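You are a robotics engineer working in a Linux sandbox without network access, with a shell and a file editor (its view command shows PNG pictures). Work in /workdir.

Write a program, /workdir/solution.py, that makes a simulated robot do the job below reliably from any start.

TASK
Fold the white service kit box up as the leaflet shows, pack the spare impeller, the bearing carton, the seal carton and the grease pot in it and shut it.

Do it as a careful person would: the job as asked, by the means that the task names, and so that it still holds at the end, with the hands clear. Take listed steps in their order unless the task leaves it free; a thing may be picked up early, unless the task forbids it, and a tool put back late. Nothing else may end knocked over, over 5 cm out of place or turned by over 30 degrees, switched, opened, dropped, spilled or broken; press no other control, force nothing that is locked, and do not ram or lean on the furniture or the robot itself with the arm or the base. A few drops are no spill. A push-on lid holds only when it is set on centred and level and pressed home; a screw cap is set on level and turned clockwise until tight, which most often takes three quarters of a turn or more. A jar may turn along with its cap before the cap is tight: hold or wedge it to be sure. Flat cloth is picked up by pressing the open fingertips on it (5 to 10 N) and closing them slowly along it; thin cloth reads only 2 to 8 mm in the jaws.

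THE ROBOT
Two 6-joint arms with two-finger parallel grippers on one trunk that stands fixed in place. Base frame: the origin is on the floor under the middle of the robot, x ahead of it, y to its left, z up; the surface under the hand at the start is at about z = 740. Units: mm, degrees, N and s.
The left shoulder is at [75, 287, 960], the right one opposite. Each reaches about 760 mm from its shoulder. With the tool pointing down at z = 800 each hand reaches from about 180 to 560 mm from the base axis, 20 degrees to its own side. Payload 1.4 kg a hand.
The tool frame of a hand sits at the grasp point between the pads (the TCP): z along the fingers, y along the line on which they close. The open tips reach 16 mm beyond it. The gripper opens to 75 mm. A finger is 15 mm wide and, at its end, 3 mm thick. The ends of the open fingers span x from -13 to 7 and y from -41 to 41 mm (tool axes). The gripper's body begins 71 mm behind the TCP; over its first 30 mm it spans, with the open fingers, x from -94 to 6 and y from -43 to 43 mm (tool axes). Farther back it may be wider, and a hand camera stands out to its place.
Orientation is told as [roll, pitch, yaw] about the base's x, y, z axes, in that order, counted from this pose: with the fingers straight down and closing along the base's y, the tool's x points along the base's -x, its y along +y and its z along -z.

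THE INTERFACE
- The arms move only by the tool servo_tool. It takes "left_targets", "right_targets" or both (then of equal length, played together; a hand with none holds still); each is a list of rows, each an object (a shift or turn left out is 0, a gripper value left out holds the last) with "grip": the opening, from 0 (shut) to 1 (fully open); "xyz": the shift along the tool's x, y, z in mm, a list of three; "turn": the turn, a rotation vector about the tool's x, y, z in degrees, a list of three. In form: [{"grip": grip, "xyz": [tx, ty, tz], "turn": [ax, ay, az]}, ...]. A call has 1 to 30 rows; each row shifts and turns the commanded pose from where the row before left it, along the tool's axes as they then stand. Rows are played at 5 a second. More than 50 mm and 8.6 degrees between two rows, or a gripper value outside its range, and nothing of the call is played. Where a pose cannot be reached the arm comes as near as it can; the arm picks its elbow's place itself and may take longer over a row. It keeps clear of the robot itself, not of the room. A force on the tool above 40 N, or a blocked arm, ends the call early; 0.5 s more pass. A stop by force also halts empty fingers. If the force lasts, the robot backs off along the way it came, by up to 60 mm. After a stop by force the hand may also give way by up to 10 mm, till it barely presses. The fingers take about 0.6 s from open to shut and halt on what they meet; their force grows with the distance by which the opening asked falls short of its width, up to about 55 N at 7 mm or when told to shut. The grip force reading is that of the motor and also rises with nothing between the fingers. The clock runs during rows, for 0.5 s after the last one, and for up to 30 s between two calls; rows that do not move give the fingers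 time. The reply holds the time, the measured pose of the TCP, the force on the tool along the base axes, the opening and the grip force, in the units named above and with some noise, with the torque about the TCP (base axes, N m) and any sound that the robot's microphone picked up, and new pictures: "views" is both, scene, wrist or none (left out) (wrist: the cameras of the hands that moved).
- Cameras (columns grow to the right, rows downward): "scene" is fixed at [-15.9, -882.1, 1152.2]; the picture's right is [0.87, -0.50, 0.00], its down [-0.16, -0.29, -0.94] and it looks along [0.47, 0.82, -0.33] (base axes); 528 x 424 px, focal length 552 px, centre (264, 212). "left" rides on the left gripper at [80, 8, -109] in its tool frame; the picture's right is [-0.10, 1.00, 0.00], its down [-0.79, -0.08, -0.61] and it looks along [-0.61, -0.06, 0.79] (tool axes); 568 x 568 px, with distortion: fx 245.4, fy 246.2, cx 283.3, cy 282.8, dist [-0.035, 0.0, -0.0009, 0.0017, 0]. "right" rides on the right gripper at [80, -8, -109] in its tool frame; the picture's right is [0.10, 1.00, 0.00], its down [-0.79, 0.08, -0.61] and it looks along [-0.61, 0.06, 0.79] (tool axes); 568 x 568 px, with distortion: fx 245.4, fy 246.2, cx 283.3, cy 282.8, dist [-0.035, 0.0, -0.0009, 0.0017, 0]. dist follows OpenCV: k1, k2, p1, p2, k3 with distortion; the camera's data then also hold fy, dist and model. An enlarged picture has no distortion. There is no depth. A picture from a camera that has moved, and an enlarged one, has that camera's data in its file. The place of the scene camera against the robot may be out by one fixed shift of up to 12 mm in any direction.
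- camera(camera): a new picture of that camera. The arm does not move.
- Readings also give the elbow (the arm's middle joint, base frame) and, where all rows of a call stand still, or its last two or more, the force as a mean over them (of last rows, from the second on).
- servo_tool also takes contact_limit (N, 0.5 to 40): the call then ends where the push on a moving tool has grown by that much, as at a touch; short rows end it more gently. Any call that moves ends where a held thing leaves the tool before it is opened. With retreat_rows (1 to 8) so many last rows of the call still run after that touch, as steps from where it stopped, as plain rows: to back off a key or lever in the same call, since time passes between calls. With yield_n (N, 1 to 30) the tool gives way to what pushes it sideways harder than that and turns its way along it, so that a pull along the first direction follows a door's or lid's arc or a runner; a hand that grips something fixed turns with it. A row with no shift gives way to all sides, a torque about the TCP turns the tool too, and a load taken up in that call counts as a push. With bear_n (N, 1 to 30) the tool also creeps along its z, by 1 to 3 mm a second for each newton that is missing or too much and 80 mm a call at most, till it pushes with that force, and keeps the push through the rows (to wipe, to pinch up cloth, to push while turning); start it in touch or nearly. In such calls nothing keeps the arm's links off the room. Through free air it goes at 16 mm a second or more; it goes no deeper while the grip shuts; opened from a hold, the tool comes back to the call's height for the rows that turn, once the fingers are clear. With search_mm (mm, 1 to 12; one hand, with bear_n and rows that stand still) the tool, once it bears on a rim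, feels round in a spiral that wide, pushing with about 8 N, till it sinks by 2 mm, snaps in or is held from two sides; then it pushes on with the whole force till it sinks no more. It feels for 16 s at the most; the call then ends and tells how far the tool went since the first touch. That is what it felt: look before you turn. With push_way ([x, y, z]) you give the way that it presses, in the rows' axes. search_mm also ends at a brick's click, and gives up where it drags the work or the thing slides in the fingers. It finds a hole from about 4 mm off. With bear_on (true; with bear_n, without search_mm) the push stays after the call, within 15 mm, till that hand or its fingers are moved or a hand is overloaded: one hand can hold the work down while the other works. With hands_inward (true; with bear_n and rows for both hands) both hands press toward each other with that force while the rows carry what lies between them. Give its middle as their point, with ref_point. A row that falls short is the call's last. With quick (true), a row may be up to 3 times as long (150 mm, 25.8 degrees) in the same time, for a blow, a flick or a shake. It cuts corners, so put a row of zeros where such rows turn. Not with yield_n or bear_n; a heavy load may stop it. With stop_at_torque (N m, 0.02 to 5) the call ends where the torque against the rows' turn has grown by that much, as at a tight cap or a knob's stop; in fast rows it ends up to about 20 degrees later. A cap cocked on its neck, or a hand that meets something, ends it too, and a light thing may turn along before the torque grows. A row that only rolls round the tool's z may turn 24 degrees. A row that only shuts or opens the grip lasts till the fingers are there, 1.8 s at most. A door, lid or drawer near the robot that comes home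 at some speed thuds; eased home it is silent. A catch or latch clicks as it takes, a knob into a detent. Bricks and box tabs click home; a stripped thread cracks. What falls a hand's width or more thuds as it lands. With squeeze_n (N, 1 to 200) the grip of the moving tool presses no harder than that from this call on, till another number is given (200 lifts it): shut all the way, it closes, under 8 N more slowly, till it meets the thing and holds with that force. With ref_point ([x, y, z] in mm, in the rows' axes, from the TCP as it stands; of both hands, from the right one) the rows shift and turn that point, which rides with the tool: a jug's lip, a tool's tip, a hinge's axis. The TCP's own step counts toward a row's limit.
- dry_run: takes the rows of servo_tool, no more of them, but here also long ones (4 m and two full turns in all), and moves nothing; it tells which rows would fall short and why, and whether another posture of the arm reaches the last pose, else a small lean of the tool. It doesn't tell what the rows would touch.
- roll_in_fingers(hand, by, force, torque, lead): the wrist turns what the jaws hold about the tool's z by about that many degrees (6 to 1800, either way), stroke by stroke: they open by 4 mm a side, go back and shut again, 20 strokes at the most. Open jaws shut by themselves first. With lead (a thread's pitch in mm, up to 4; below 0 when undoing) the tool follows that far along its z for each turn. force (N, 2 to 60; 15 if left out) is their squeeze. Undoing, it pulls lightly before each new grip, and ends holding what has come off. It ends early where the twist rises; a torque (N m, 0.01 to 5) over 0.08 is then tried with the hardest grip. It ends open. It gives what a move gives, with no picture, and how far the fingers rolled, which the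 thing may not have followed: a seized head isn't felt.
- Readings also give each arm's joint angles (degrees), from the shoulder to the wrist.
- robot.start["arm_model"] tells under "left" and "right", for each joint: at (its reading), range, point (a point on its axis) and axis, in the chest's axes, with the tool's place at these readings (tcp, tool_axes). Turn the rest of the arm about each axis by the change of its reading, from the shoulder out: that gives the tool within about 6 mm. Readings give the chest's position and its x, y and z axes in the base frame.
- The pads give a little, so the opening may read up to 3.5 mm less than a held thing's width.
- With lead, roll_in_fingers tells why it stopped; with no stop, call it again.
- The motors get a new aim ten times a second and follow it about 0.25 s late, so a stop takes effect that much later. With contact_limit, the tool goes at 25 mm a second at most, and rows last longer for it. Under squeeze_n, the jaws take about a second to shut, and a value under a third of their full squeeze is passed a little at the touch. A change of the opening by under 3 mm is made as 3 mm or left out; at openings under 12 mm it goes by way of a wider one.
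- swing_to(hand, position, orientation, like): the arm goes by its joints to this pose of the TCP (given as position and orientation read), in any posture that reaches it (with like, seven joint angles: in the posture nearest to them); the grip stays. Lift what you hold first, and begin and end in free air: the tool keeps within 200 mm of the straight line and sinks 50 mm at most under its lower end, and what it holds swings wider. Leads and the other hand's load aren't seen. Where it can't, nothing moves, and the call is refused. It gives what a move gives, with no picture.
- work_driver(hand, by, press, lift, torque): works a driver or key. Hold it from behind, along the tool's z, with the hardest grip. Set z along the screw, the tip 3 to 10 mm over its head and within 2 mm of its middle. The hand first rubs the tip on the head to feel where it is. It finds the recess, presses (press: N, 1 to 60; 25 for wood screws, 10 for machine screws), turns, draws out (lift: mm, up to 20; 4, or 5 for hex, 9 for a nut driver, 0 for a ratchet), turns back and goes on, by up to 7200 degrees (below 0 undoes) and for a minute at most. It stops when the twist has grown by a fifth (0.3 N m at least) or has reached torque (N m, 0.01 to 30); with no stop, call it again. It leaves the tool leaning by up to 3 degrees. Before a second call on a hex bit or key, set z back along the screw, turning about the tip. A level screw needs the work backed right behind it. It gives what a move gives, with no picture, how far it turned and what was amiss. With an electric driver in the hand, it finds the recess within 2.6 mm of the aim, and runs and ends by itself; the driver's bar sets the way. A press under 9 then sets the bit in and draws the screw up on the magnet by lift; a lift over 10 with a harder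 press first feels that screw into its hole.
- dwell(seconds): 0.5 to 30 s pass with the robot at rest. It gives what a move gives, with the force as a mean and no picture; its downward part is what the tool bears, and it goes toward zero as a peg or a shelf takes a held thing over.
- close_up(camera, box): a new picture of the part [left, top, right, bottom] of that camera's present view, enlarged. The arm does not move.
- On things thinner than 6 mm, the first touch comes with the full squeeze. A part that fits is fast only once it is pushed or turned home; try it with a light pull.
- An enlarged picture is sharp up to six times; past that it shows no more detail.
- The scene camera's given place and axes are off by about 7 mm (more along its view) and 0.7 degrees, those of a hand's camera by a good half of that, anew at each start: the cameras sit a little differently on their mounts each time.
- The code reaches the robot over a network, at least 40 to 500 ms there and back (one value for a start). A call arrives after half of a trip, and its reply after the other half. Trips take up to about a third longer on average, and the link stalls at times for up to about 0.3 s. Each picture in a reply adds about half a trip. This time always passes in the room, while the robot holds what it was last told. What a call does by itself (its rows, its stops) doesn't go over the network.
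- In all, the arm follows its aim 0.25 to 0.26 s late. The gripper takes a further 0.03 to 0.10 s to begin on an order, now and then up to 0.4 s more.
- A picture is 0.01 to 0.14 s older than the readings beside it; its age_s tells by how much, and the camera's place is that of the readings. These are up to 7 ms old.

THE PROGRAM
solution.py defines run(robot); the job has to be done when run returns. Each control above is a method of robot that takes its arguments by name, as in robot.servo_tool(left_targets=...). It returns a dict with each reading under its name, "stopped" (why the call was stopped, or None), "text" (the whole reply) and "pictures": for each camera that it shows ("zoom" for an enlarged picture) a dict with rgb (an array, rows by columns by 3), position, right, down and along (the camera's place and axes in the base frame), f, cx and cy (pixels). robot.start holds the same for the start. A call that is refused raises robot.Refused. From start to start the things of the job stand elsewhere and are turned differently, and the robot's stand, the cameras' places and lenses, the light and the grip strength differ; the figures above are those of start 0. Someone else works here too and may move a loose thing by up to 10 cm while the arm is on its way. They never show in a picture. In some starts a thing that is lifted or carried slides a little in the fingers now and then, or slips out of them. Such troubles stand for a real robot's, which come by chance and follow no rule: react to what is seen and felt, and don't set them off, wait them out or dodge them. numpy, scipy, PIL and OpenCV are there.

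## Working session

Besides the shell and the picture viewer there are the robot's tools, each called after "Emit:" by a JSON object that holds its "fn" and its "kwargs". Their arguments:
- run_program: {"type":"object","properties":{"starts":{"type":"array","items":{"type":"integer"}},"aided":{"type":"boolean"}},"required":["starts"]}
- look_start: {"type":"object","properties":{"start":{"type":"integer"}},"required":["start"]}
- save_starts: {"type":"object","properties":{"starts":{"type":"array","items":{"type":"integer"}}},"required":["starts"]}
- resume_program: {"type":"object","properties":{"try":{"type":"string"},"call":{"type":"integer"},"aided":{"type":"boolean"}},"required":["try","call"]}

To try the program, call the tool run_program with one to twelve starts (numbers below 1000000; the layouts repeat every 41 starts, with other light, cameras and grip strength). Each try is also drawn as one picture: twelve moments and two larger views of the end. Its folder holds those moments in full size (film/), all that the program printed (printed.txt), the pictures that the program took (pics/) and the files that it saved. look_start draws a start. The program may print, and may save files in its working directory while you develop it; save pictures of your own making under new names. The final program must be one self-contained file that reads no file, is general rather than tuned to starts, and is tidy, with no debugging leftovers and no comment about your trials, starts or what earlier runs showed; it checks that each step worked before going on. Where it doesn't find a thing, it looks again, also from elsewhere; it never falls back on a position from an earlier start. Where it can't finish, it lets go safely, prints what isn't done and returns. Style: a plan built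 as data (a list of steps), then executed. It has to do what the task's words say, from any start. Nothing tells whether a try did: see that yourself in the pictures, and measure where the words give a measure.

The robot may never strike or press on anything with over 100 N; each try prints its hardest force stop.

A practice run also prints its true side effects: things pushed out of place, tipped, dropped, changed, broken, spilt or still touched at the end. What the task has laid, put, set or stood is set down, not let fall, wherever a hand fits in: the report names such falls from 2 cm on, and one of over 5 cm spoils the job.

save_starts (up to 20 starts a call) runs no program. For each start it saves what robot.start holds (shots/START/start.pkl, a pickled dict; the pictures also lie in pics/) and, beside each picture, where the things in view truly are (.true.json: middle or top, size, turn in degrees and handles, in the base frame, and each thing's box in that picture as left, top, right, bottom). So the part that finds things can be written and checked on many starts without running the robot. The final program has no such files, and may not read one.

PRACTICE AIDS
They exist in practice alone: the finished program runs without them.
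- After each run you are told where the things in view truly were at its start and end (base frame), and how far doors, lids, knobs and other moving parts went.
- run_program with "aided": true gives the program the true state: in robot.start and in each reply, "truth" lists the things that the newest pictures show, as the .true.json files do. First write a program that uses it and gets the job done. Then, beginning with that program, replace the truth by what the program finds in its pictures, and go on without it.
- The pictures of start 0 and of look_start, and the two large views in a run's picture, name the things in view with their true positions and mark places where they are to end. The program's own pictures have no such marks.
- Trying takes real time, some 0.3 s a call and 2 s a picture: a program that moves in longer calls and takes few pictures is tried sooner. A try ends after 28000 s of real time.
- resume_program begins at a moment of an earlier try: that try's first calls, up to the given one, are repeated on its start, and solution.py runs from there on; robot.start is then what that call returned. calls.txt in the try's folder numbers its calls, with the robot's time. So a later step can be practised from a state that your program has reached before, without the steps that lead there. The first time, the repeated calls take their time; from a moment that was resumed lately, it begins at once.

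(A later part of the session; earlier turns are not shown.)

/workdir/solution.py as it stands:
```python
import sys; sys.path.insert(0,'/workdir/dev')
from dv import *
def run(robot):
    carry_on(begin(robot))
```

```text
truly, at the start (base frame, mm): white service kit box middle [460.0, 13.0, 741.0], turned -169.0 degrees; spare impeller middle [481.0, 412.0, 749.0], turned -16.0 degrees; white service kit box inside top [461.0, 11.0, 743.0], turned -169.0 degrees; bearing carton middle [620.0, 283.0, 748.0], turned -97.0 degrees; seal carton middle [593.0, -372.0, 749.0], turned 50.0 degrees; grease pot middle [341.0, -362.0, 749.0], turned 20.0 degrees; white service kit box inner wall middle [427.0, 179.0, 741.0], turned to -0.0 degrees (shut 90.0, open 0.0); white service kit box wall top middle [433.0, 151.0, 741.0], turned to -0.0 degrees (shut 90.0, open 0.0); white service kit box right front ear middle [319.0, 99.0, 741.0], turned to -0.0 degrees (shut 90.0, open 0.0); white service kit box front wall middle [438.0, 123.0, 741.0], turned to -0.0 degrees (shut 90.0, open 0.0); white service kit box right back ear middle [363.0, -121.0, 741.0], turned to 0.0 degrees (shut 90.0, open 0.0); white service kit box right side middle [341.0, -11.0, 741.0], turned to 0.0 degrees (shut 90.0, open 0.0); white service kit box right lid wing middle [394.0, -227.0, 741.0], turned to 0.0 degrees (shut 90.0, open 0.0); white service kit box left front ear middle [558.0, 147.0, 741.0], turned to -0.0 degrees (shut 90.0, open 0.0); white service kit box back wall middle [483.0, -97.0, 741.0], turned to -0.0 degrees (shut 90.0, open 0.0); white service kit box lid middle [503.0, -202.0, 741.0], turned to 0.0 degrees (shut 90.0, open 0.0)
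truly, at the end (base frame, mm): white service kit box middle [392.0, 47.0, 741.0], turned -168.0 degrees; white service kit box wall top middle [375.0, 129.0, 793.0], turned to 81.6 degrees (shut 90.0, open 0.0); white service kit box front wall middle [374.0, 132.0, 767.0], turned to 89.5 degrees (shut 90.0, open 0.0); white service kit box inner wall middle [376.0, 126.0, 768.0], turned to 97.9 degrees (shut 90.0, open 0.0); white service kit box right back ear middle [342.0, -48.0, 767.0], turned to 89.8 degrees (shut 90.0, open 0.0); white service kit box lid middle [393.0, 40.0, 789.0], turned to 94.6 degrees (shut 90.0, open 0.0); white service kit box right side middle [297.0, 28.0, 767.0], turned to 89.7 degrees (shut 90.0, open 0.0); white service kit box right lid wing middle [302.0, 24.0, 769.0], turned to 88.3 degrees (shut 90.0, open 0.0); white service kit box back wall middle [409.0, -38.0, 767.0], turned to 87.7 degrees (shut 90.0, open 0.0); white service kit box left side middle [486.0, 67.0, 767.0], turned to 89.7 degrees (shut 90.0, open 0.0); white service kit box left lid wing middle [483.0, 61.0, 769.0], turned to 89.2 degrees (shut 90.0, open 0.0)
truly, parts that move: white service kit box inner wall turns from 90 (shut) to 0 (open) degrees: -0 at the start, -1 to 113.4 on the way, 97.9 at the end; white service kit box wall top turns from 90 (shut) to 0 (open) degrees: -0 at the start, -1.3 to 97.3 on the way, 81.6 at the end; white service kit box right front ear turns from 90 (shut) to 0 (open) degrees: -0 at the start, -8.7 to 154.6 on the way, 89.9 at the end; white service kit box front wall turns from 90 (shut) to 0 (open) degrees: -0 at the start, -0.1 to 92 on the way, 89.5 at the end; white service kit box right back ear turns from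 90 (shut) to 0 (open) degrees: 0 at the start, -8.6 to 155.7 on the way, 89.8 at the end; white service kit box right side turns from 90 (shut) to 0 (open) degrees: 0 at the start, 0 to 138.8 on the way, 89.7 at the end; white service kit box right lid wing turns from 90 (shut) to 0 (open) degrees: 0 at the start, 0 to 151.2 on the way, 88.3 at the end; white service kit box left front ear turns from 90 (shut) to 0 (open) degrees: -0 at the start, -17.9 to 144.4 on the way, 89.6 at the end

start 56: the program ran to its end; ended at 1623 s after 776 calls; force stops 0; side effects: none; picture: runs/091_start56/film.png
truly, at the start (base frame, mm): white service kit box middle [496.0, 25.0, 741.0], turned 146.0 degrees; spare impeller middle [652.0, 462.0, 749.0], turned -2.0 degrees; white service kit box inside top [495.0, 24.0, 743.0], turned 146.0 degrees; bearing carton middle [376.0, 387.0, 748.0], turned -82.0 degrees; seal carton middle [672.0, -128.0, 749.0], turned 15.0 degrees; grease pot middle [551.0, -245.0, 749.0], turned -65.0 degrees; white service kit box right front ear middle [457.0, 187.0, 741.0], turned to -0.0 degrees (shut 90.0, open 0.0); white service kit box right side middle [394.0, 93.0, 741.0], turned to 0.0 degrees (shut 90.0, open 0.0); white service kit box right back ear middle [332.0, 0.0, 741.0], turned to 0.0 degrees (shut 90.0, open 0.0); white service kit box front wall middle [558.0, 119.0, 741.0], turned to -0.0 degrees (shut 90.0, open 0.0); white service kit box wall top middle [574.0, 143.0, 741.0], turned to -0.0 degrees (shut 90.0, open 0.0); white service kit box lid flap middle [317.0, -242.0, 741.0], turned to 0.0 degrees (shut 90.0, open 0.0); white service kit box inner wall middle [590.0, 166.0, 741.0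], turned to -0.0 degrees (shut 90.0, open 0.0); white service kit box back wall middle [433.0, -68.0, 741.0], turned to -0.0 degrees (shut 90.0, open 0.0); white service kit box left lid wing middle [465.0, -222.0, 741.0], turned to 0.0 degrees (shut 90.0, open 0.0); white service kit box right lid wing middle [279.0, -98.0, 741.0], turned to 0.0 degrees (shut 90.0, open 0.0)
truly, at the end (base frame, mm): white service kit box middle [388.0, 35.0, 741.0], turned -168.0 degrees; spare impeller middle [416.0, 71.0, 752.0], turned 98.0 degrees; white service kit box inside top [388.0, 33.0, 743.0], turned -168.0 degrees; bearing carton middle [327.0, 59.0, 751.0], turned 104.0 degrees; white service kit box wall top middle [370.0, 117.0, 793.0], turned to 80.1 degrees (shut 90.0, open 0.0); white service kit box front wall middle [370.0, 120.0, 767.0], turned to 89.5 degrees (shut 90.0, open 0.0); white service kit box inner wall middle [371.0, 113.0, 769.0], turned to 99.0 degrees (shut 90.0, open 0.0); white service kit box lid flap middle [372.0, 108.0, 766.0], turned to 85.6 degrees (shut 90.0, open 0.0); white service kit box right back ear middle [338.0, -61.0, 767.0], turned to 89.6 degrees (shut 90.0, open 0.0); white service kit box lid middle [389.0, 28.0, 790.0], turned to 94.1 degrees (shut 90.0, open 0.0); white service kit box back wall middle [406.0, -51.0, 767.0], turned to 87.6 degrees (shut 90.0, open 0.0); white service kit box right side middle [293.0, 15.0, 767.0], turned to 89.6 degrees (shut 90.0, open 0.0); white service kit box right lid wing middle [298.0, 11.0, 770.0], turned to 89.0 degrees (shut 90.0, open 0.0); white service kit box left side middle [482.0, 55.0, 767.0], turned to 89.6 degrees (shut 90.0, open 0.0); white service kit box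 left lid wing middle [479.0, 50.0, 770.0], turned to 89.0 degrees (shut 90.0, open 0.0); white service kit box left back ear middle [472.0, -33.0, 767.0], turned to 89.4 degrees (shut 90.0, open 0.0)
truly, parts that move: white service kit box right front ear turns from 90 (shut) to 0 (open) degrees: -0 at the start, -27.9 to 155.3 on the way, 89.6 at the end; white service kit box right side turns from 90 (shut) to 0 (open) degrees: 0 at the start, 0 to 146.4 on the way, 89.6 at the end; white service kit box right back ear turns from 90 (shut) to 0 (open) degrees: 0 at the start, -27.9 to 154.7 on the way, 89.6 at the end; white service kit box front wall turns from 90 (shut) to 0 (open) degrees: -0 at the start, -0.1 to 90.9 on the way, 89.5 at the end; white service kit box wall top turns from 90 (shut) to 0 (open) degrees: -0 at the start, -0.1 to 97.9 on the way, 80.1 at the end; white service kit box lid flap turns from 90 (shut) to 0 (open) degrees: 0 at the start, -20.9 to 99 on the way, 85.6 at the end; white service kit box inner wall turns from 90 (shut) to 0 (open) degrees: -0 at the start, -0 to 113.5 on the way, 99 at the end; white service kit box back wall turns from 90 (shut) to 0 (open) degrees: -0 at the start, -0.9 to 90.5 on the way, 87.6 at the end

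start 57: the program ran to its end; ended at 1562 s after 699 calls; force stops 1, the hardest at 40 N; side effects: none; picture: runs/091_start57/film.png
truly, at the start (base frame, mm): white service kit box middle [463.0, 70.0, 741.0], turned -169.0 degrees; spare impeller middle [576.0, 346.0, 749.0], turned 127.0 degrees; white service kit box inside top [463.0, 69.0, 743.0], turned -169.0 degrees; bearing carton middle [442.0, 455.0, 748.0], turned 38.0 degrees; seal carton middle [660.0, -323.0, 749.0], turned 91.0 degrees; grease pot middle [690.0, -157.0, 749.0], turned 4.0 degrees; white service kit box right front ear middle [322.0, 158.0, 741.0], turned to -0.0 degrees (shut 90.0, open 0.0); white service kit box wall top middle [437.0, 209.0, 741.0], turned to -0.0 degrees (shut 90.0, open 0.0); white service kit box inner wall middle [431.0, 237.0, 741.0], turned to -0.0 degrees (shut 90.0, open 0.0); white service kit box front wall middle [442.0, 181.0, 741.0], turned to -0.0 degrees (shut 90.0, open 0.0); white service kit box right side middle [343.0, 48.0, 741.0], turned to 0.0 degrees (shut 90.0, open 0.0); white service kit box left front ear middle [562.0, 204.0, 741.0], turned to -0.0 degrees (shut 90.0, open 0.0); white service kit box left side middle [583.0, 93.0, 741.0], turned to 0.0 degrees (shut 90.0, open 0.0); white service kit box right back ear middle [364.0, -62.0, 741.0], turned to 0.0 degrees (shut 90.0, open 0.0); white service kit box lid flap middle [523.0, -246.0, 741.0], turned to 0.0 degrees (shut 90.0, open 0.0); white service kit box back wall middle [484.0, -40.0, 741.0], turned to -0.0 degrees (shut 90.0, open 0.0)
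truly, at the end (base frame, mm): white service kit box middle [396.0, 42.0, 741.0], turned -175.0 degrees; spare impeller middle [432.0, 72.0, 752.0], turned -48.0 degrees; white service kit box inside top [396.0, 41.0, 743.0], turned -175.0 degrees; bearing carton middle [345.0, 73.0, 751.0], turned -85.0 degrees; seal carton middle [350.0, 9.0, 752.0], turned 95.0 degrees; white service kit box wall top middle [389.0, 126.0, 793.0], turned to 86.0 degrees (shut 90.0, open 0.0); white service kit box front wall middle [389.0, 129.0, 767.0], turned to 89.4 degrees (shut 90.0, open 0.0); white service kit box inner wall middle [390.0, 122.0, 768.0], turned to 93.2 degrees (shut 90.0, open 0.0); white service kit box lid flap middle [390.0, 117.0, 766.0], turned to 85.5 degrees (shut 90.0, open 0.0); white service kit box right back ear middle [334.0, -46.0, 767.0], turned to 89.5 degrees (shut 90.0, open 0.0); white service kit box right side middle [299.0, 35.0, 767.0], turned to 89.5 degrees (shut 90.0, open 0.0); white service kit box right lid wing middle [304.0, 31.0, 770.0], turned to 89.1 degrees (shut 90.0, open 0.0); white service kit box lid middle [396.0, 35.0, 790.0], turned to 94.2 degrees (shut 90.0, open 0.0); white service kit box back wall middle [403.0, -45.0, 767.0], turned to 87.6 degrees (shut 90.0, open 0.0); white service kit box left lid wing middle [488.0, 45.0, 770.0], turned to 88.9 degrees (shut 90.0, open 0.0); white service kit box left side middle [492.0, 50.0, 767.0], turned to 89.7 degrees (shut 90.0, open 0.0)
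truly, parts that move: white service kit box right front ear turns from 90 (shut) to 0 (open) degrees: -0 at the start, -24.8 to 155.2 on the way, 89.8 at the end; white service kit box wall top turns from 90 (shut) to 0 (open) degrees: -0 at the start, -0.3 to 97.8 on the way, 86 at the end; white service kit box inner wall turns from 90 (shut) to 0 (open) degrees: -0 at the start, -0 to 113.4 on the way, 93.2 at the end; white service kit box front wall turns from 90 (shut) to 0 (open) degrees: -0 at the start, -0.1 to 90.7 on the way, 89.4 at the end; white service kit box right side turns from 90 (shut) to 0 (open) degrees: 0 at the start, 0 to 145.2 on the way, 89.5 at the end; white service kit box left front ear turns from 90 (shut) to 0 (open) degrees: -0 at the start, -23.2 to 154.7 on the way, 89.6 at the end; white service kit box left side turns from 90 (shut) to 0 (open) degrees: 0 at the start, -0.1 to 144.6 on the way, 89.7 at the end; white service kit box right back ear turns from 90 (shut) to 0 (open) degrees: 0 at the start, -24.7 to 154.9 on the way, 89.5 at the end

start 58: the program ran to its end; ended at 1382 s after 692 calls; force stops 0; side effects: none; picture: runs/091_start58/film.png
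truly, at the start (base frame, mm): white service kit box middle [495.0, 155.0, 741.0], turned 165.0 degrees; spare impeller middle [669.0, 475.0, 749.0], turned -169.0 degrees; white service kit box inside top [495.0, 153.0, 743.0], turned 165.0 degrees; bearing carton middle [460.0, 466.0, 748.0], turned 136.0 degrees; seal carton middle [783.0, -176.0, 749.0], turned -128.0 degrees; grease pot middle [404.0, -334.0, 749.0], turned 105.0 degrees; white service kit box right lid wing middle [329.0, -31.0, 741.0], turned to 0.0 degrees (shut 90.0, open 0.0); white service kit box lid flap middle [411.0, -156.0, 741.0], turned to 0.0 degrees (shut 90.0, open 0.0); white service kit box lid middle [438.0, -57.0, 741.0], turned to 0.0 degrees (shut 90.0, open 0.0); white service kit box right back ear middle [348.0, 79.0, 741.0], turned to 0.0 degrees (shut 90.0, open 0.0); white service kit box back wall middle [466.0, 47.0, 741.0], turned to -0.0 degrees (shut 90.0, open 0.0); white service kit box left lid wing middle [545.0, -89.0, 741.0], turned to 0.0 degrees (shut 90.0, open 0.0); white service kit box right side middle [377.0, 187.0, 741.0], turned to 0.0 degrees (shut 90.0, open 0.0); white service kit box left back ear middle [584.0, 15.0, 741.0], turned to 0.0 degrees (shut 90.0, open 0.0); white service kit box right front ear middle [407.0, 296.0, 741.0], turned to -0.0 degrees (shut 90.0, open 0.0); white service kit box left side middle [613.0, 123.0, 741.0], turned to 0.0 degrees (shut 90.0, open 0.0)
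truly, at the end (base frame, mm): white service kit box middle [386.0, 38.0, 741.0], turned -168.0 degrees; white service kit box wall top middle [368.0, 119.0, 793.0], turned to 82.6 degrees (shut 90.0, open 0.0); white service kit box front wall middle [368.0, 123.0, 767.0], turned to 89.5 degrees (shut 90.0, open 0.0); white service kit box inner wall middle [369.0, 116.0, 768.0], turned to 96.6 degrees (shut 90.0, open 0.0); white service kit box right back ear middle [338.0, -58.0, 767.0], turned to 89.7 degrees (shut 90.0, open 0.0); white service kit box lid middle [388.0, 31.0, 789.0], turned to 94.7 degrees (shut 90.0, open 0.0); white service kit box back wall middle [405.0, -48.0, 767.0], turned to 87.6 degrees (shut 90.0, open 0.0); white service kit box right side middle [292.0, 17.0, 767.0], turned to 89.7 degrees (shut 90.0, open 0.0); white service kit box right lid wing middle [297.0, 14.0, 769.0], turned to 89.0 degrees (shut 90.0, open 0.0); white service kit box left side middle [480.0, 59.0, 767.0], turned to 90.2 degrees (shut 90.0, open 0.0)
truly, parts that move: white service kit box right lid wing turns from 90 (shut) to 0 (open) degrees: 0 at the start, 0 to 153.1 on the way, 89 at the end; white service kit box lid flap turns from 90 (shut) to 0 (open) degrees: 0 at the start, -15.2 to 98.5 on the way, 85 at the end; white service kit box lid turns from 90 (shut) to 0 (open) degrees: 0 at the start, -0.6 to 94.7 on the way, 94.7 at the end; white service kit box right back ear turns from 90 (shut) to 0 (open) degrees: 0 at the start, -25.6 to 154.6 on the way, 89.7 at the end; white service kit box back wall turns from 90 (shut) to 0 (open) degrees: -0 at the start, -0.4 to 90.5 on the way, 87.6 at the end; white service kit box left lid wing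 turns from 90 (shut) to 0 (open) degrees: 0 at the start, -0.4 to 152.5 on the way, 88.5 at the end; white service kit box right side turns from 90 (shut) to 0 (open) degrees: 0 at the start, 0 to 145.5 on the way, 89.7 at the end; white service kit box left back ear turns from 90 (shut) to 0 (open) degrees: 0 at the start, -28 to 154.3 on the way, 89.5 at the end

start 59: the program ran to its end; ended at 1648 s after 672 calls; force stops 0; side effects: none; picture: runs/091_start59/film.png
truly, at the start (base frame, mm): white service kit box middle [482.0, 8.0, 741.0], turned -179.0 degrees; spare impeller middle [295.0, 215.0, 749.0], turned 144.0 degrees; white service kit box inside top [482.0, 6.0, 743.0], turned -179.0 degrees; bearing carton middle [502.0, 305.0, 748.0], turned -162.0 degrees; seal carton middle [605.0, -459.0, 749.0], turned -13.0 degrees; grease pot middle [475.0, -528.0, 749.0], turned -150.0 degrees; white service kit box right lid wing middle [375.0, -217.0, 741.0], turned to 0.0 degrees (shut 90.0, open 0.0); white service kit box right back ear middle [363.0, -107.0, 741.0], turned to 0.0 degrees (shut 90.0, open 0.0); white service kit box lid middle [487.0, -212.0, 741.0], turned to 0.0 degrees (shut 90.0, open 0.0); white service kit box right front ear middle [357.0, 117.0, 741.0], turned to -0.0 degrees (shut 90.0, open 0.0); white service kit box right side middle [360.0, 5.0, 741.0], turned to 0.0 degrees (shut 90.0, open 0.0); white service kit box back wall middle [485.0, -105.0, 741.0], turned to -0.0 degrees (shut 90.0, open 0.0); white service kit box lid flap middle [489.0, -314.0, 741.0], turned to 0.0 degrees (shut 90.0, open 0.0); white service kit box front wall middle [479.0, 120.0, 741.0], turned to -0.0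 degrees (shut 90.0, open 0.0); white service kit box wall top middle [479.0, 149.0, 741.0], turned to -0.0 degrees (shut 90.0, open 0.0); white service kit box left lid wing middle [599.0, -212.0, 741.0], turned to 0.0 degrees (shut 90.0, open 0.0)
truly, at the end (base frame, mm): white service kit box middle [383.0, 48.0, 741.0], turned -168.0 degrees; spare impeller middle [419.0, 92.0, 752.0], turned 90.0 degrees; white service kit box inside top [383.0, 46.0, 743.0], turned -168.0 degrees; bearing carton middle [330.0, 74.0, 751.0], turned 103.0 degrees; white service kit box wall top middle [365.0, 130.0, 793.0], turned to 83.6 degrees (shut 90.0, open 0.0); white service kit box front wall middle [365.0, 133.0, 767.0], turned to 89.5 degrees (shut 90.0, open 0.0); white service kit box inner wall middle [366.0, 126.0, 768.0], turned to 95.6 degrees (shut 90.0, open 0.0); white service kit box lid flap middle [367.0, 122.0, 768.0], turned to 86.1 degrees (shut 90.0, open 0.0); white service kit box right back ear middle [334.0, -48.0, 767.0], turned to 89.6 degrees (shut 90.0, open 0.0); white service kit box lid middle [384.0, 41.0, 791.0], turned to 93.7 degrees (shut 90.0, open 0.0); white service kit box right side middle [288.0, 28.0, 767.0], turned to 89.5 degrees (shut 90.0, open 0.0); white service kit box right lid wing middle [293.0, 25.0, 771.0], turned to 88.9 degrees (shut 90.0, open 0.0); white service kit box back wall middle [401.0, -38.0, 767.0], turned to 87.6 degrees (shut 90.0, open 0.0); white service kit box left lid wing middle [474.0, 63.0, 771.0], turned to 89.2 degrees (shut 90.0, open 0.0); white service kit box left side middle [477.0, 68.0, 767.0], turned to 89.8 degrees (shut 90.0, open 0.0); white service kit box left back ear middle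 [467.0, -19.0, 767.0], turned to 89.5 degrees (shut 90.0, open 0.0)
truly, parts that move: white service kit box right lid wing turns from 90 (shut) to 0 (open) degrees: 0 at the start, 0 to 152.3 on the way, 88.9 at the end; white service kit box right back ear turns from 90 (shut) to 0 (open) degrees: 0 at the start, -20.9 to 154.8 on the way, 89.6 at the end; white service kit box lid turns from 90 (shut) to 0 (open) degrees: 0 at the start, -0.8 to 93.7 on the way, 93.7 at the end; white service kit box right front ear turns from 90 (shut) to 0 (open) degrees: -0 at the start, -20.9 to 154.8 on the way, 89.9 at the end; white service kit box right side turns from 90 (shut) to 0 (open) degrees: 0 at the start, 0 to 143.8 on the way, 89.5 at the end; white service kit box back wall turns from 90 (shut) to 0 (open) degrees: -0 at the start, -0.7 to 90.5 on the way, 87.6 at the end; white service kit box lid flap turns from 90 (shut) to 0 (open) degrees: 0 at the start, -18.5 to 100.7 on the way, 86.1 at the end; white service kit box front wall turns from 90 (shut) to 0 (open) degrees: -0 at the start, -0.1 to 90.7 on the way, 89.5 at the end

start 60: the program ran to its end; ended at 1174 s after 585 calls; force stops 0; side effects: none; picture: runs/091_start60/film.png
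truly, at the start (base frame, mm): white service kit box middle [507.0, 74.0, 741.0], turned -171.0 degrees; spare impeller middle [546.0, 373.0, 749.0], turned -80.0 degrees; white service kit box inside top [507.0, 73.0, 743.0], turned -171.0 degrees; bearing carton middle [683.0, 306.0, 748.0], turned 131.0 degrees; seal carton middle [603.0, -396.0, 749.0], turned 13.0 degrees; grease pot middle [607.0, -314.0, 749.0], turned 91.0 degrees; white service kit box right front ear middle [369.0, 166.0, 741.0], turned to -0.0 degrees (shut 90.0, open 0.0); white service kit box right side middle [387.0, 55.0, 741.0], turned to 0.0 degrees (shut 90.0, open 0.0); white service kit box wall top middle [485.0, 214.0, 741.0], turned to -0.0 degrees (shut 90.0, open 0.0); white service kit box front wall middle [490.0, 185.0, 741.0], turned to -0.0 degrees (shut 90.0, open 0.0); white service kit box inner wall middle [481.0, 242.0, 741.0], turned to -0.0 degrees (shut 90.0, open 0.0); white service kit box right back ear middle [404.0, -55.0, 741.0], turned to 0.0 degrees (shut 90.0, open 0.0); white service kit box right lid wing middle [432.0, -163.0, 741.0], turned to 0.0 degrees (shut 90.0, open 0.0); white service kit box back wall middle [525.0, -37.0, 741.0], turned to -0.0 degrees (shut 90.0, open 0.0); white service kit box left front ear middle [610.0, 204.0, 741.0], turned to -0.0 degrees (shut 90.0, open 0.0); white service kit box lid middle [541.0, -142.0, 741.0], turned to 0.0 degrees (shut 90.0, open 0.0)
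truly, at the end (base frame, mm): white service kit box middle [399.0, 26.0, 741.0], turned -180.0 degrees; spare impeller middle [546.0, 373.0, 749.0], turned -80.0 degrees; white service kit box inside top [399.0, 24.0, 743.0], turned -180.0 degrees; bearing carton middle [404.0, 441.0, 748.0], turned 61.0 degrees; seal carton middle [603.0, -396.0, 749.0], turned 13.0 degrees; grease pot middle [420.0, -462.0, 749.0], turned -179.0 degrees; white service kit box lid flap middle [400.0, -296.0, 742.0], turned to 0.1 degrees (shut 90.0, open 0.0); white service kit box right lid wing middle [287.0, -197.0, 742.0], turned to 0.1 degrees (shut 90.0, open 0.0); white service kit box inner wall middle [398.0, 163.0, 782.0], turned to 55.5 degrees (shut 90.0, open 0.0); white service kit box lid middle [399.0, -193.0, 742.0], turned to -0.1 degrees (shut 90.0, open 0.0); white service kit box wall top middle [398.0, 165.0, 755.0], turned to 31.4 degrees (shut 90.0, open 0.0); white service kit box right front ear middle [327.0, 110.0, 771.0], turned to 89.0 degrees (shut 90.0, open 0.0); white service kit box front wall middle [398.0, 138.0, 747.0], turned to 12.5 degrees (shut 90.0, open 0.0); white service kit box right back ear middle [327.0, -57.0, 771.0], turned to 89.9 degrees (shut 90.0, open 0.0); white service kit box left lid wing middle [511.0, -196.0, 742.0], turned to 0.9 degrees (shut 90.0, open 0.0); white service kit box back wall middle [399.0, -86.0, 742.0], turned to 0.1 degrees (shut 90.0, open 0.0)
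truly, parts that move: white service kit box right front ear turns from 90 (shut) to 0 (open) degrees: -0 at the start, -6.8 to 154.9 on the way, 89 at the end; white service kit box right side turns from 90 (shut) to 0 (open) degrees: 0 at the start, 0 to 137.9 on the way, 81.5 at the end; white service kit box wall top turns from 90 (shut) to 0 (open) degrees: -0 at the start, -0.1 to 73.5 on the way, 31.4 at the end; white service kit box front wall turns from 90 (shut) to 0 (open) degrees: -0 at the start, -0.2 to 92.7 on the way, 12.5 at the end; white service kit box inner wall turns from 90 (shut) to 0 (open) degrees: -0 at the start, -0 to 122 on the way, 55.5 at the end; white service kit box right back ear turns from 90 (shut) to 0 (open) degrees: 0 at the start, -6.8 to 154.7 on the way, 89.9 at the end; white service kit box right lid wing turns from 90 (shut) to 0 (open) degrees: 0 at the start, 0 to 0.2 on the way, 0.1 at the end; white service kit box back wall turns from 90 (shut) to 0 (open) degrees: -0 at the start, -1.3 to 2.6 on the way, 0.1 at the end

start 61: the program ran to its end; ended at 1503 s after 702 calls; force stops 0; side effects: none; picture: runs/091_start61/film.png
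truly, at the start (base frame, mm): white service kit box middle [311.0, -22.0, 741.0], turned -177.0 degrees; spare impeller middle [272.0, 350.0, 749.0], turned -12.0 degrees; white service kit box inside top [311.0, -24.0, 743.0], turned -177.0 degrees; bearing carton middle [393.0, 259.0, 748.0], turned 96.0 degrees; seal carton middle [593.0, -341.0, 749.0], turned -1.0 degrees; grease pot middle [295.0, -496.0, 749.0], turned -10.0 degrees; white service kit box front wall middle [305.0, 90.0, 741.0], turned to -0.0 degrees (shut 90.0, open 0.0); white service kit box wall top middle [303.0, 119.0, 741.0], turned to -0.0 degrees (shut 90.0, open 0.0); white service kit box right front ear middle [183.0, 83.0, 741.0], turned to -0.0 degrees (shut 90.0, open 0.0); white service kit box inner wall middle [302.0, 147.0, 741.0], turned to -0.0 degrees (shut 90.0, open 0.0); white service kit box right side middle [189.0, -29.0, 741.0], turned to 0.0 degrees (shut 90.0, open 0.0); white service kit box left front ear middle [427.0, 96.0, 741.0], turned to -0.0 degrees (shut 90.0, open 0.0); white service kit box left side middle [433.0, -16.0, 741.0], turned to 0.0 degrees (shut 90.0, open 0.0); white service kit box back wall middle [317.0, -135.0, 741.0], turned to -0.0 degrees (shut 90.0, open 0.0); white service kit box right back ear middle [195.0, -140.0, 741.0], turned to 0.0 degrees (shut 90.0, open 0.0); white service kit box lid flap middle [328.0, -344.0, 741.0], turned to 0.0 degrees (shut 90.0, open 0.0)
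truly, at the end (base frame, mm): white service kit box middle [382.0, 42.0, 741.0], turned -170.0 degrees; spare impeller middle [417.0, 80.0, 752.0], turned -64.0 degrees; white service kit box inside top [382.0, 40.0, 743.0], turned -170.0 degrees; bearing carton middle [330.0, 71.0, 751.0], turned 101.0 degrees; white service kit box wall top middle [367.0, 124.0, 793.0], turned to 77.9 degrees (shut 90.0, open 0.0); white service kit box front wall middle [366.0, 127.0, 767.0], turned to 89.6 degrees (shut 90.0, open 0.0); white service kit box inner wall middle [368.0, 120.0, 769.0], turned to 101.2 degrees (shut 90.0, open 0.0); white service kit box lid flap middle [369.0, 116.0, 765.0], turned to 85.0 degrees (shut 90.0, open 0.0); white service kit box right back ear middle [330.0, -53.0, 767.0], turned to 89.5 degrees (shut 90.0, open 0.0); white service kit box lid middle [383.0, 35.0, 789.0], turned to 94.7 degrees (shut 90.0, open 0.0); white service kit box back wall middle [398.0, -45.0, 767.0], turned to 87.6 degrees (shut 90.0, open 0.0); white service kit box right side middle [287.0, 24.0, 767.0], turned to 89.6 degrees (shut 90.0, open 0.0); white service kit box right lid wing middle [292.0, 20.0, 769.0], turned to 88.6 degrees (shut 90.0, open 0.0); white service kit box left side middle [477.0, 59.0, 767.0], turned to 89.9 degrees (shut 90.0, open 0.0); white service kit box left lid wing middle [474.0, 54.0, 769.0], turned to 89.0 degrees (shut 90.0, open 0.0); white service kit box left back ear middle [464.0, -28.0, 767.0], turned to 89.5 degrees (shut 90.0, open 0.0)
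truly, parts that move: white service kit box front wall turns from 90 (shut) to 0 (open) degrees: -0 at the start, -0.1 to 91 on the way, 89.6 at the end; white service kit box wall top turns from 90 (shut) to 0 (open) degrees: -0 at the start, -1.4 to 97.2 on the way, 77.9 at the end; white service kit box right front ear turns from 90 (shut) to 0 (open) degrees: -0 at the start, -23.1 to 154.8 on the way, 89.6 at the end; white service kit box inner wall turns from 90 (shut) to 0 (open) degrees: -0 at the start, -1 to 114.2 on the way, 101.2 at the end; white service kit box right side turns from 90 (shut) to 0 (open) degrees: 0 at the start, 0 to 144.6 on the way, 89.6 at the end; white service kit box left front ear turns from 90 (shut) to 0 (open) degrees: -0 at the start, -19.4 to 154.4 on the way, 89.6 at the end; white service kit box left side turns from 90 (shut) to 0 (open) degrees: 0 at the start, -0.1 to 143.2 on the way, 89.9 at the end; white service kit box back wall turns from 90 (shut) to 0 (open) degrees: -0 at the start, -1.1 to 90.5 on the way, 87.6 at the end

start 62: the program ran to its end; ended at 1636 s after 682 calls; force stops 0; side effects: none; picture: runs/091_start62/film.png
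truly, at the start (base frame, mm): white service kit box middle [455.0, 115.0, 741.0], turned 178.0 degrees; spare impeller middle [594.0, 342.0, 749.0], turned 128.0 degrees; white service kit box inside top [455.0, 114.0, 743.0], turned 178.0 degrees; bearing carton middle [411.0, 358.0, 748.0], turned -7.0 degrees; seal carton middle [414.0, -418.0, 749.0], turned 1.0 degrees; grease pot middle [430.0, -341.0, 749.0], turned -14.0 degrees; white service kit box right front ear middle [336.0, 231.0, 741.0], turned to -0.0 degrees (shut 90.0, open 0.0); white service kit box right side middle [333.0, 119.0, 741.0], turned to 0.0 degrees (shut 90.0, open 0.0); white service kit box front wall middle [458.0, 228.0, 741.0], turned to -0.0 degrees (shut 90.0, open 0.0); white service kit box right lid wing middle [337.0, -104.0, 741.0], turned to 0.0 degrees (shut 90.0, open 0.0); white service kit box wall top middle [459.0, 256.0, 741.0], turned to -0.0 degrees (shut 90.0, open 0.0); white service kit box inner wall middle [459.0, 285.0, 741.0], turned to -0.0 degrees (shut 90.0, open 0.0); white service kit box right back ear middle [330.0, 7.0, 741.0], turned to 0.0 degrees (shut 90.0, open 0.0); white service kit box lid middle [449.0, -104.0, 741.0], turned to 0.0 degrees (shut 90.0, open 0.0); white service kit box back wall middle [452.0, 3.0, 741.0], turned to -0.0 degrees (shut 90.0, open 0.0); white service kit box lid flap middle [446.0, -206.0, 741.0], turned to 0.0 degrees (shut 90.0, open 0.0)
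truly, at the end (base frame, mm): white service kit box middle [376.0, 38.0, 741.0], turned -168.0 degrees; white service kit box wall top middle [359.0, 120.0, 793.0], turned to 78.7 degrees (shut 90.0, open 0.0); white service kit box front wall middle [358.0, 123.0, 767.0], turned to 89.6 degrees (shut 90.0, open 0.0); white service kit box inner wall middle [359.0, 116.0, 769.0], turned to 100.5 degrees (shut 90.0, open 0.0); white service kit box lid flap middle [360.0, 112.0, 765.0], turned to 84.8 degrees (shut 90.0, open 0.0); white service kit box right back ear middle [326.0, -57.0, 767.0], turned to 89.8 degrees (shut 90.0, open 0.0); white service kit box lid middle [377.0, 31.0, 789.0], turned to 94.7 degrees (shut 90.0, open 0.0); white service kit box back wall middle [393.0, -48.0, 767.0], turned to 87.7 degrees (shut 90.0, open 0.0); white service kit box right side middle [281.0, 19.0, 767.0], turned to 89.7 degrees (shut 90.0, open 0.0); white service kit box right lid wing middle [286.0, 15.0, 769.0], turned to 89.5 degrees (shut 90.0, open 0.0); white service kit box left side middle [470.0, 58.0, 767.0], turned to 89.8 degrees (shut 90.0, open 0.0); white service kit box left lid wing middle [467.0, 52.0, 769.0], turned to 89.2 degrees (shut 90.0, open 0.0)
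truly, parts that move: white service kit box right front ear turns from 90 (shut) to 0 (open) degrees: -0 at the start, -11.4 to 154.4 on the way, 89.6 at the end; white service kit box right side turns from 90 (shut) to 0 (open) degrees: 0 at the start, 0 to 140.1 on the way, 89.7 at the end; white service kit box front wall turns from 90 (shut) to 0 (open) degrees: -0 at the start, -0.3 to 92 on the way, 89.6 at the end; white service kit box right lid wing turns from 90 (shut) to 0 (open) degrees: 0 at the start, 0 to 153.2 on the way, 89.5 at the end; white service kit box wall top turns from 90 (shut) to 0 (open) degrees: -0 at the start, -0.1 to 97.2 on the way, 78.7 at the end; white service kit box inner wall turns from 90 (shut) to 0 (open) degrees: -0 at the start, -0 to 113.4 on the way, 100.5 at the end; white service kit box right back ear turns from 90 (shut) to 0 (open) degrees: 0 at the start, -11.4 to 154.4 on the way, 89.8 at the end; white service kit box lid turns from 90 (shut) to 0 (open) degrees: 0 at the start, -0.6 to 94.7 on the way, 94.7 at the end

start 63: the program ran to its end; ended at 1262 s after 631 calls; force stops 1, the hardest at 42 N; side effects: none; picture: runs/091_start63/film.png
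truly, at the start (base frame, mm): white service kit box middle [435.0, 94.0, 741.0], turned 147.0 degrees; spare impeller middle [540.0, 331.0, 749.0], turned -57.0 degrees; white service kit box inside top [434.0, 93.0, 743.0], turned 147.0 degrees; bearing carton middle [343.0, 387.0, 748.0], turned -159.0 degrees; seal carton middle [440.0, -268.0, 749.0], turned -94.0 degrees; grease pot middle [606.0, -367.0, 749.0], turned 10.0 degrees; white service kit box lid middle [315.0, -89.0, 741.0], turned to 0.0 degrees (shut 90.0, open 0.0); white service kit box left lid wing middle [407.0, -153.0, 741.0], turned to 0.0 degrees (shut 90.0, open 0.0); white service kit box lid flap middle [259.0, -175.0, 741.0], turned to 0.0 degrees (shut 90.0, open 0.0); white service kit box back wall middle [374.0, 1.0, 741.0], turned to -0.0 degrees (shut 90.0, open 0.0); white service kit box right lid wing middle [220.0, -30.0, 741.0], turned to 0.0 degrees (shut 90.0, open 0.0); white service kit box left back ear middle [476.0, -66.0, 741.0], turned to 0.0 degrees (shut 90.0, open 0.0); white service kit box right side middle [333.0, 161.0, 741.0], turned to 0.0 degrees (shut 90.0, open 0.0); white service kit box right back ear middle [272.0, 68.0, 741.0], turned to 0.0 degrees (shut 90.0, open 0.0); white service kit box right front ear middle [395.0, 255.0, 741.0], turned to -0.0 degrees (shut 90.0, open 0.0); white service kit box left side middle [537.0, 27.0, 741.0], turned to 0.0 degrees (shut 90.0, open 0.0)
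truly, at the end (base frame, mm): white service kit box middle [382.0, -10.0, 741.0], turned -176.0 degrees; spare impeller middle [358.0, 489.0, 749.0], turned -25.0 degrees; white service kit box inside top [382.0, -12.0, 743.0], turned -176.0 degrees; bearing carton middle [343.0, 387.0, 748.0], turned -159.0 degrees; seal carton middle [375.0, -445.0, 749.0], turned 90.0 degrees; grease pot middle [606.0, -367.0, 749.0], turned 10.0 degrees; white service kit box right lid wing middle [286.0, -240.0, 742.0], turned to 0.2 degrees (shut 90.0, open 0.0); white service kit box lid flap middle [404.0, -331.0, 742.0], turned to 0.2 degrees (shut 90.0, open 0.0); white service kit box lid middle [397.0, -229.0, 742.0], turned to -1.3 degrees (shut 90.0, open 0.0); white service kit box wall top middle [373.0, 108.0, 785.0], turned to 32.3 degrees (shut 90.0, open 0.0); white service kit box right back ear middle [316.0, -98.0, 771.0], turned to 89.7 degrees (shut 90.0, open 0.0); white service kit box inner wall middle [375.0, 85.0, 798.0], turned to 73.0 degrees (shut 90.0, open 0.0); white service kit box back wall middle [389.0, -122.0, 742.0], turned to 1.0 degrees (shut 90.0, open 0.0); white service kit box right front ear middle [305.0, 69.0, 771.0], turned to 87.4 degrees (shut 90.0, open 0.0); white service kit box front wall middle [374.0, 92.0, 762.0], turned to 52.3 degrees (shut 90.0, open 0.0); white service kit box left lid wing middle [509.0, -224.0, 742.0], turned to 0.8 degrees (shut 90.0, open 0.0)
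truly, parts that move: white service kit box lid turns from 90 (shut) to 0 (open) degrees: 0 at the start, -1.6 to 0.1 on the way, -1.3 at the end; white service kit box left lid wing turns from 90 (shut) to 0 (open) degrees: 0 at the start, 0 to 1.4 on the way, 0.8 at the end; white service kit box lid flap turns from 90 (shut) to 0 (open) degrees: 0 at the start, 0 to 0.3 on the way, 0.2 at the end; white service kit box back wall turns from 90 (shut) to 0 (open) degrees: -0 at the start, -0.9 to 16.4 on the way, 1 at the end; white service kit box right lid wing turns from 90 (shut) to 0 (open) degrees: 0 at the start, 0 to 0.3 on the way, 0.2 at the end; white service kit box left back ear turns from 90 (shut) to 0 (open) degrees: 0 at the start, -13.8 to 150.8 on the way, 88.8 at the end; white service kit box right side turns from 90 (shut) to 0 (open) degrees: 0 at the start, 0 to 138 on the way, 81.7 at the end; white service kit box right back ear turns from 90 (shut) to 0 (open) degrees: 0 at the start, -6.9 to 154.6 on the way, 89.7 at the end
```

```bash
cd /workdir; cp dev/core.py solution.py; python3 dev/tr 091 420; grep -n "STEP.*roll" runs/091_start6[03]/log.txt
```

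```text
== 091_start52
== 091_start53
== 091_start54
 #564 pack seal carton: 569:right arm can't reach [ 535. -563. 576[WT=82/87]x3
== 091_start55
 #313 lift front wall: 336[FW=0 IW=0/-3 WT=0/4] 361[FW=2/0 IW=-1/-4 WT=-1/5] 390[FW=16 IW=0 WT=-0]
== 091_start56
 #43 lift right side: 60:seal carton is not in fingers 66[RS=0] 124[RS=10]
== 091_start57
 #43 lift right side: ODD66 stopped in row 6 (right hand): the force 66:stopped in row 6 (right hand): for 77[RS=0] 123[RS=8]
== 091_start58
 #576 pack seal carton: 586[IW=97/92]x3
== 091_start59
== 091_start60
 #321 roll front wall into its slots: 366[FW=52/58 IW=72/107 LS=83 RS=82] 403[FW=52/58 IW=72/115 LS=83 RS=82] 436:stopped in row 6 (left hand): held 447[FW=52/58 IW=72/122 LS=81 RS=82] 483[FW=23/30 IW=48/91 LS=80 RS=82] 495[FW=23/29 IW=48/91 WT=28/-21] 540[FW=12/18 IW=56/92 LS=79 RS=82]x2 FAILED
== 091_start61
== 091_start62
== 091_start63
 #408 roll front wall into its slots: ODD434 stopped in row 3 (left hand): the force  434:stopped in row 3 (left hand): forc 445[FW=51 IW=37/96 LS=82 RS=82] 481[FW=52/57 IW=70/95 LS=89/84 RS=89/83] 517[FW=52/58 IW=72/110 LS=84 RS=82] 555[FW=52/59 IW=73/116 LS=84 RS=82] 593[FW=49/55 IW=73/117 LS=84 RS=82] 631[FW=52/58 IW=73/118 LS=84 RS=82] FAILED
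runs/091_start60/log.txt:261:STEP 321 roll the front wall into its slots
runs/091_start63/log.txt:337:STEP 408 roll the front wall into its slots
```

```bash
cd /workdir; bash dev/seg 091_start60 328 404 140; echo ======; bash dev/seg 091_start63 414 445 140
```

```text
329ro l@15,-204,20 e0,1,-3 F1,-1,-2 w58/0
330ro l@14,-204,9 e-1,0,-1 F-1,1,-5 w58/0
331ro l@13,-197,8 e-2,-5,-2 F0,1,-0 w58/0
332ro l@11,-185,32 e-4,-1,1 F0,3,1 w58/0 IW=2 WT=2 FW=26
333ro l@11,-169,54 e-4,1,2 F-1,3,1 w58/0 IW=5 WT=6 FW=38
334ro l@11,-151,69 e-4,2,1 F0,2,2 w58/0 IW=7 WT=8 FW=49
335ro l@11,-128,82 e-4,4,1 F0,1,2 w58/0 FW=63
336ro l@11,-105,89 e-4,4,1 F-2,2,0 w58/0 FW=76
337ro l@13,-81,92 e-2,5,-2 r2,0,-0 F-2,3,0 w58/0 FW=91
338ro l@13,-73,91 e-2,4,-5 F-1,4,-0 w58/0 IW=10 WT=12 FW=92 RFE=104 LFE=107
339ro l@13,-66,88 e-2,1,-3 F0,5,-2 w58/0 IW=13 WT=18 RFE=108 LFE=115
340ro l@12,-56,80 e-3,1,-4 F-2,4,-3 w58/0 WT=35
341ro l@12,-49,70 e-3,1,-4 F-1,2,-4 w58/0 WT=51
342ro l@12,-46,57 e-3,2,-2 F-1,-3,-10 w55/1 WT=60 IW=25 LFE=106 RS=84
343ro l@12,-46,53 e-3,2,4 F0,0,-13 w55/0 WT=63 IW=29 RS=85 LS=85
344ro l@12,-47,51 e-3,1,8 F-1,2,-15 w55/0 WT=57 IW=40 RFE=106
345ro l@11,-90,7 e-4,-3,-2 F-1,2,-4 w31/3 IW=83 FW=90 WT=74 RFE=92 LFE=92 RS=88 LS=88
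346ro l@11,-89,6 e-4,-1,-5 F1,3,-0 w9/39 IW=112 WT=68 RFE=90 LFE=90
347ro l@11,-88,5 e-4,0,-6 r-3,1,-1 F5,-6,1 w9/46 IW=116 WT=64
348ro l@11,-92,6 e-4,-4,-5 r1,0,2 F-1,4,-6 w14/13
349ro l@11,-91,6 e-4,-3,-5 r0,0,2 F0,4,-18 w14/14
350ro l@15,-92,13 e0,-2,-7 F1,-2,3 w17/2 IW=114 WT=58
351ro l@16,-90,13 e1,-2,-4 F-3,3,-9 w9/44 IW=119 WT=60
352ro l@16,-87,12 e1,1,-5 r-2,0,-1 F3,-6,-1 w9/46
353ro l@16,-91,13 e1,-3,-4 F-1,3,-7 w13/10
354ro l@16,-91,10 e1,-3,-7 r0,-1,2 F0,3,-17 w14/14
355ro l@19,-91,13 e4,-1,-7 r0,-2,-0 F0,0,3 w16/2 IW=116 WT=57
356ro l@20,-87,14 e5,1,-3 r0,-2,1 F-2,2,-10 w10/38 box394,26,741,-179,0 IW=120 WT=59
357ro l@19,-87,12 e4,1,-5 r-3,0,-1 F3,-7,-1 w9/45
358ro l@19,-90,13 e4,-2,-4 F-1,3,-8 w13/11 IW=119 WT=61
359ro l@19,-91,11 e4,-3,-6 r0,-1,2 F-1,3,-17 w14/14
360ro l@21,-90,14 e6,0,-6 r0,-2,-0 F0,0,3 w17/2 IW=116 WT=56
361ro l@16,-80,66 e1,4,-0 F-2,2,-0 w0/40 IW=72 WT=35 FW=52 RFE=88 RS=82 LFE=88 LS=83
362__ r@7,66,80 e-3,-3,1 F0,1,1 w0/44
SEEN 366 t760 s0.78 FW=52/58 IW=72/107 LFE=88/92 LS=83 RS=82 WT=36/61 @394,25,-179 d1,-4,-1
  pair ('left', (10, -15, 1, -20), ((20, 50), 135, -0.2, 0.4))
367tr l@16,-120,72 e1,0,-3 F0,1,-2 w62/0
369tr r@8,68,80 e-4,2,1 F-3,-1,0 w0/44
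370la r@18,52,14 e-2,2,1 F0,-1,-1 w0/44
371la r@18,52,3 e-2,2,-0 F1,-1,-3 w0/44
372la r@19,51,3 e0,-1,0 F-2,1,-20 w0/44
374ro l@16,-123,37 e1,-4,-5 F0,0,0 w62/0 FW=49
375ro l@12,-124,27 e-3,-5,-3 r-2,0,1 F1,0,-1 w62/0 FW=44
376ro l@14,-112,28 e-1,-5,-2 F-2,2,0 w62/0 FW=55
377ro l@14,-103,31 e-1,-1,-2 F-2,2,2 w62/1 FW=66
378ro l@13,-94,34 e-2,2,-1 F-2,3,2 w62/1 IW=69 FW=82 RFE=89
379ro l@13,-89,35 e-2,1,-0 F-1,6,0 w62/2 FW=91 RFE=94 LFE=94
380ro l@14,-87,32 e-1,3,-3 F-2,4,-6 w44/2 box393,24,741,-179,0 IW=83 WT=31
381ro l@14,-86,30 e-1,2,21 F-6,4,-18 w37/7 IW=103 WT=32 RFE=92 LFE=92 RS=84
382ro l@13,-88,5 e-2,0,-4 r-1,0,2 F1,2,-7 w35/7 IW=106 WT=41 RS=86 LS=86
383ro l@13,-88,2 e-2,0,-9 F0,2,1 w9/44 IW=122 WT=57 RFE=90 LFE=90 RS=88 LS=88
384ro l@15,-88,1 e0,0,-10 r-3,1,-1 F5,-8,3 w9/46
385ro l@16,-92,3 e1,-4,-8 r1,-1,2 F1,3,-5 w14/8 IW=119 WT=60
386ro l@16,-92,4 e1,-4,-7 r1,-1,2 F-1,3,-18 w14/9
387ro l@18,-90,16 e3,0,-4 F-1,1,4 w15/2 IW=116 WT=57
388ro l@16,-89,16 e1,-1,-1 F-2,2,-10 w9/40 IW=120 WT=59
389ro l@16,-87,15 e1,1,-2 r-2,1,-1 F3,-7,-2 w9/47
390ro l@16,-91,15 e1,-3,-2 r0,-1,2 F-2,4,-9 w13/11 IW=119 WT=61
391ro l@16,-90,13 e1,-2,-4 r0,-1,2 F-1,4,-19 w14/14
392ro l@20,-92,12 e5,-2,-8 F0,1,4 w15/1 WT=56
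393ro l@19,-89,13 e4,-1,-4 r1,-2,1 F-1,1,-8 w9/40 IW=121 WT=58
394ro l@19,-87,11 e4,1,-6 r-2,0,-1 F3,-8,-1 w9/47
395ro l@18,-91,10 e3,-3,-7 r1,-1,2 F-1,4,-7 w13/10 IW=119 WT=60
396ro l@18,-90,8 e3,-2,-9 r0,-2,2 F-1,3,-17 w14/14
397ro l@19,-91,12 e4,-1,-8 F-1,0,4 w16/3 IW=117 WT=56
398ro l@16,-82,65 e1,2,-1 F-2,1,0 w0/45 IW=72 WT=36 FW=52 RFE=87 RS=82 LFE=88 LS=83
399__ r@7,67,84 e-3,-1,5 F-1,0,1 w0/44
SEEN 403 t834 s0.85 FW=52/58 IW=72/115 LS=83 RS=82 WT=36/-12 @394,23,-179 d0,-4,-1
  pair ('left', (10, -15, 1, -20), ((20, 50), 135, -0.2, 0.4))
404tr l@15,-120,74 e0,-1,-1 F1,1,-1 w62/0
======
414la r@23,54,1 e1,-1,-0 F0,3,-16 w0/41
416ro l@17,-205,15 e2,0,-3 F0,0,-1 w58/0
417ro l@15,-206,10 e0,0,4 F-2,0,-10 w58/0
418ro l@14,-205,8 e-1,-12,1 r-2,0,1 F-2,4,-10 w58/1
419ro l@15,-188,27 e0,-2,-1 F-1,3,1 w58/0 WT=1 FW=21
420ro l@15,-174,51 e0,-2,1 F-2,4,0 w58/0 IW=5 WT=6 FW=32
421ro l@15,-158,69 e0,-2,2 F-1,4,2 w58/0 IW=8 WT=9 FW=42
422ro l@15,-134,84 e0,2,4 F-1,3,-1 w58/0 FW=57
423ro l@13,-105,91 e-2,8,3 r2,1,-0 F-2,3,-1 w58/0 FW=75
424ro l@13,-80,92 e-2,8,-2 r2,1,0 F-1,3,-0 w58/0 IW=6 WT=7 FW=91
425ro l@13,-70,90 e-2,7,-6 F-1,5,-0 w58/0 IW=10 WT=12 FW=92 RFE=105 LFE=110
426ro l@13,-64,87 e-2,3,-5 F-1,5,-2 w58/0 box391,25,741,-179,0 IW=13 WT=19 RFE=108 LFE=118
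427ro l@13,-56,81 e-2,1,-3 F-2,4,-3 w58/0 WT=33 RFE=110 LS=82
428ro l@12,-48,70 e-3,2,-4 F-2,4,-4 w58/0 WT=52 LFE=114
429ro l@12,-46,61 e-3,2,2 F1,-4,-7 w55/1 WT=65 IW=14 RS=83 LFE=106 LS=84
430ro l@12,-46,55 e-3,2,6 F-1,0,-14 w55/0 WT=56 IW=34 RFE=108
431ro l@12,-46,55 e-3,2,12 F-2,2,-19 w55/0 IW=37 RS=84
432ro l@14,-84,48 e-1,3,39 F-9,4,-31 w34/9 IW=68 WT=38 RFE=104 LFE=102 LS=85
433ro l@13,-84,48 e-2,4,39 r-2,1,-1 F-10,2,-34 w34/9 IW=70 FW=91 RS=86
ODD 434 stopped in row 3 (left hand): the force on the tool passed its limit at 42 N (the readings are from after the stop); the commanded p
434ro l@6,-68,50 e0,0,0 F-2,1,-8 w34/7 WT=40 RFE=103
SAYS 434 roll the front wall into its slots: stopped in row 3 (left hand): the force on the tool passed its limit at 42 N (the readings are 
435le l@6,-69,51 e0,0,1 F-1,0,-10 w34/6 r@24,53,3 e0,0,0 F2,0,-5 w0/40 WT=42 IW=68
436le l@6,-68,49 e0,1,-1 F1,-1,-3 w48/0 IW=61 WT=49 RFE=98 LFE=93
437le l@21,-66,101 e-2,-2,-6 F0,0,1 w48/0 IW=37 WT=31 RS=82 RFE=91 FW=52 LFE=90 LS=84
438le r@23,49,5 e-1,-4,1 F-1,1,-3 w14/0 box388,24,741,-179,0 LBE=95 LS=82
439le r@20,66,59 e3,-4,-0 F0,0,2 w14/0 LBE=90
SEEN 445 t900 s0.80 FW=51 IW=37/96 LS=82 RS=82 WT=31/73 @388,23,-179 d-10,-2,-1
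  pair ('left', (10, -15, 1, -20), ((20, 50), 135, -0.2, 0.4))
```

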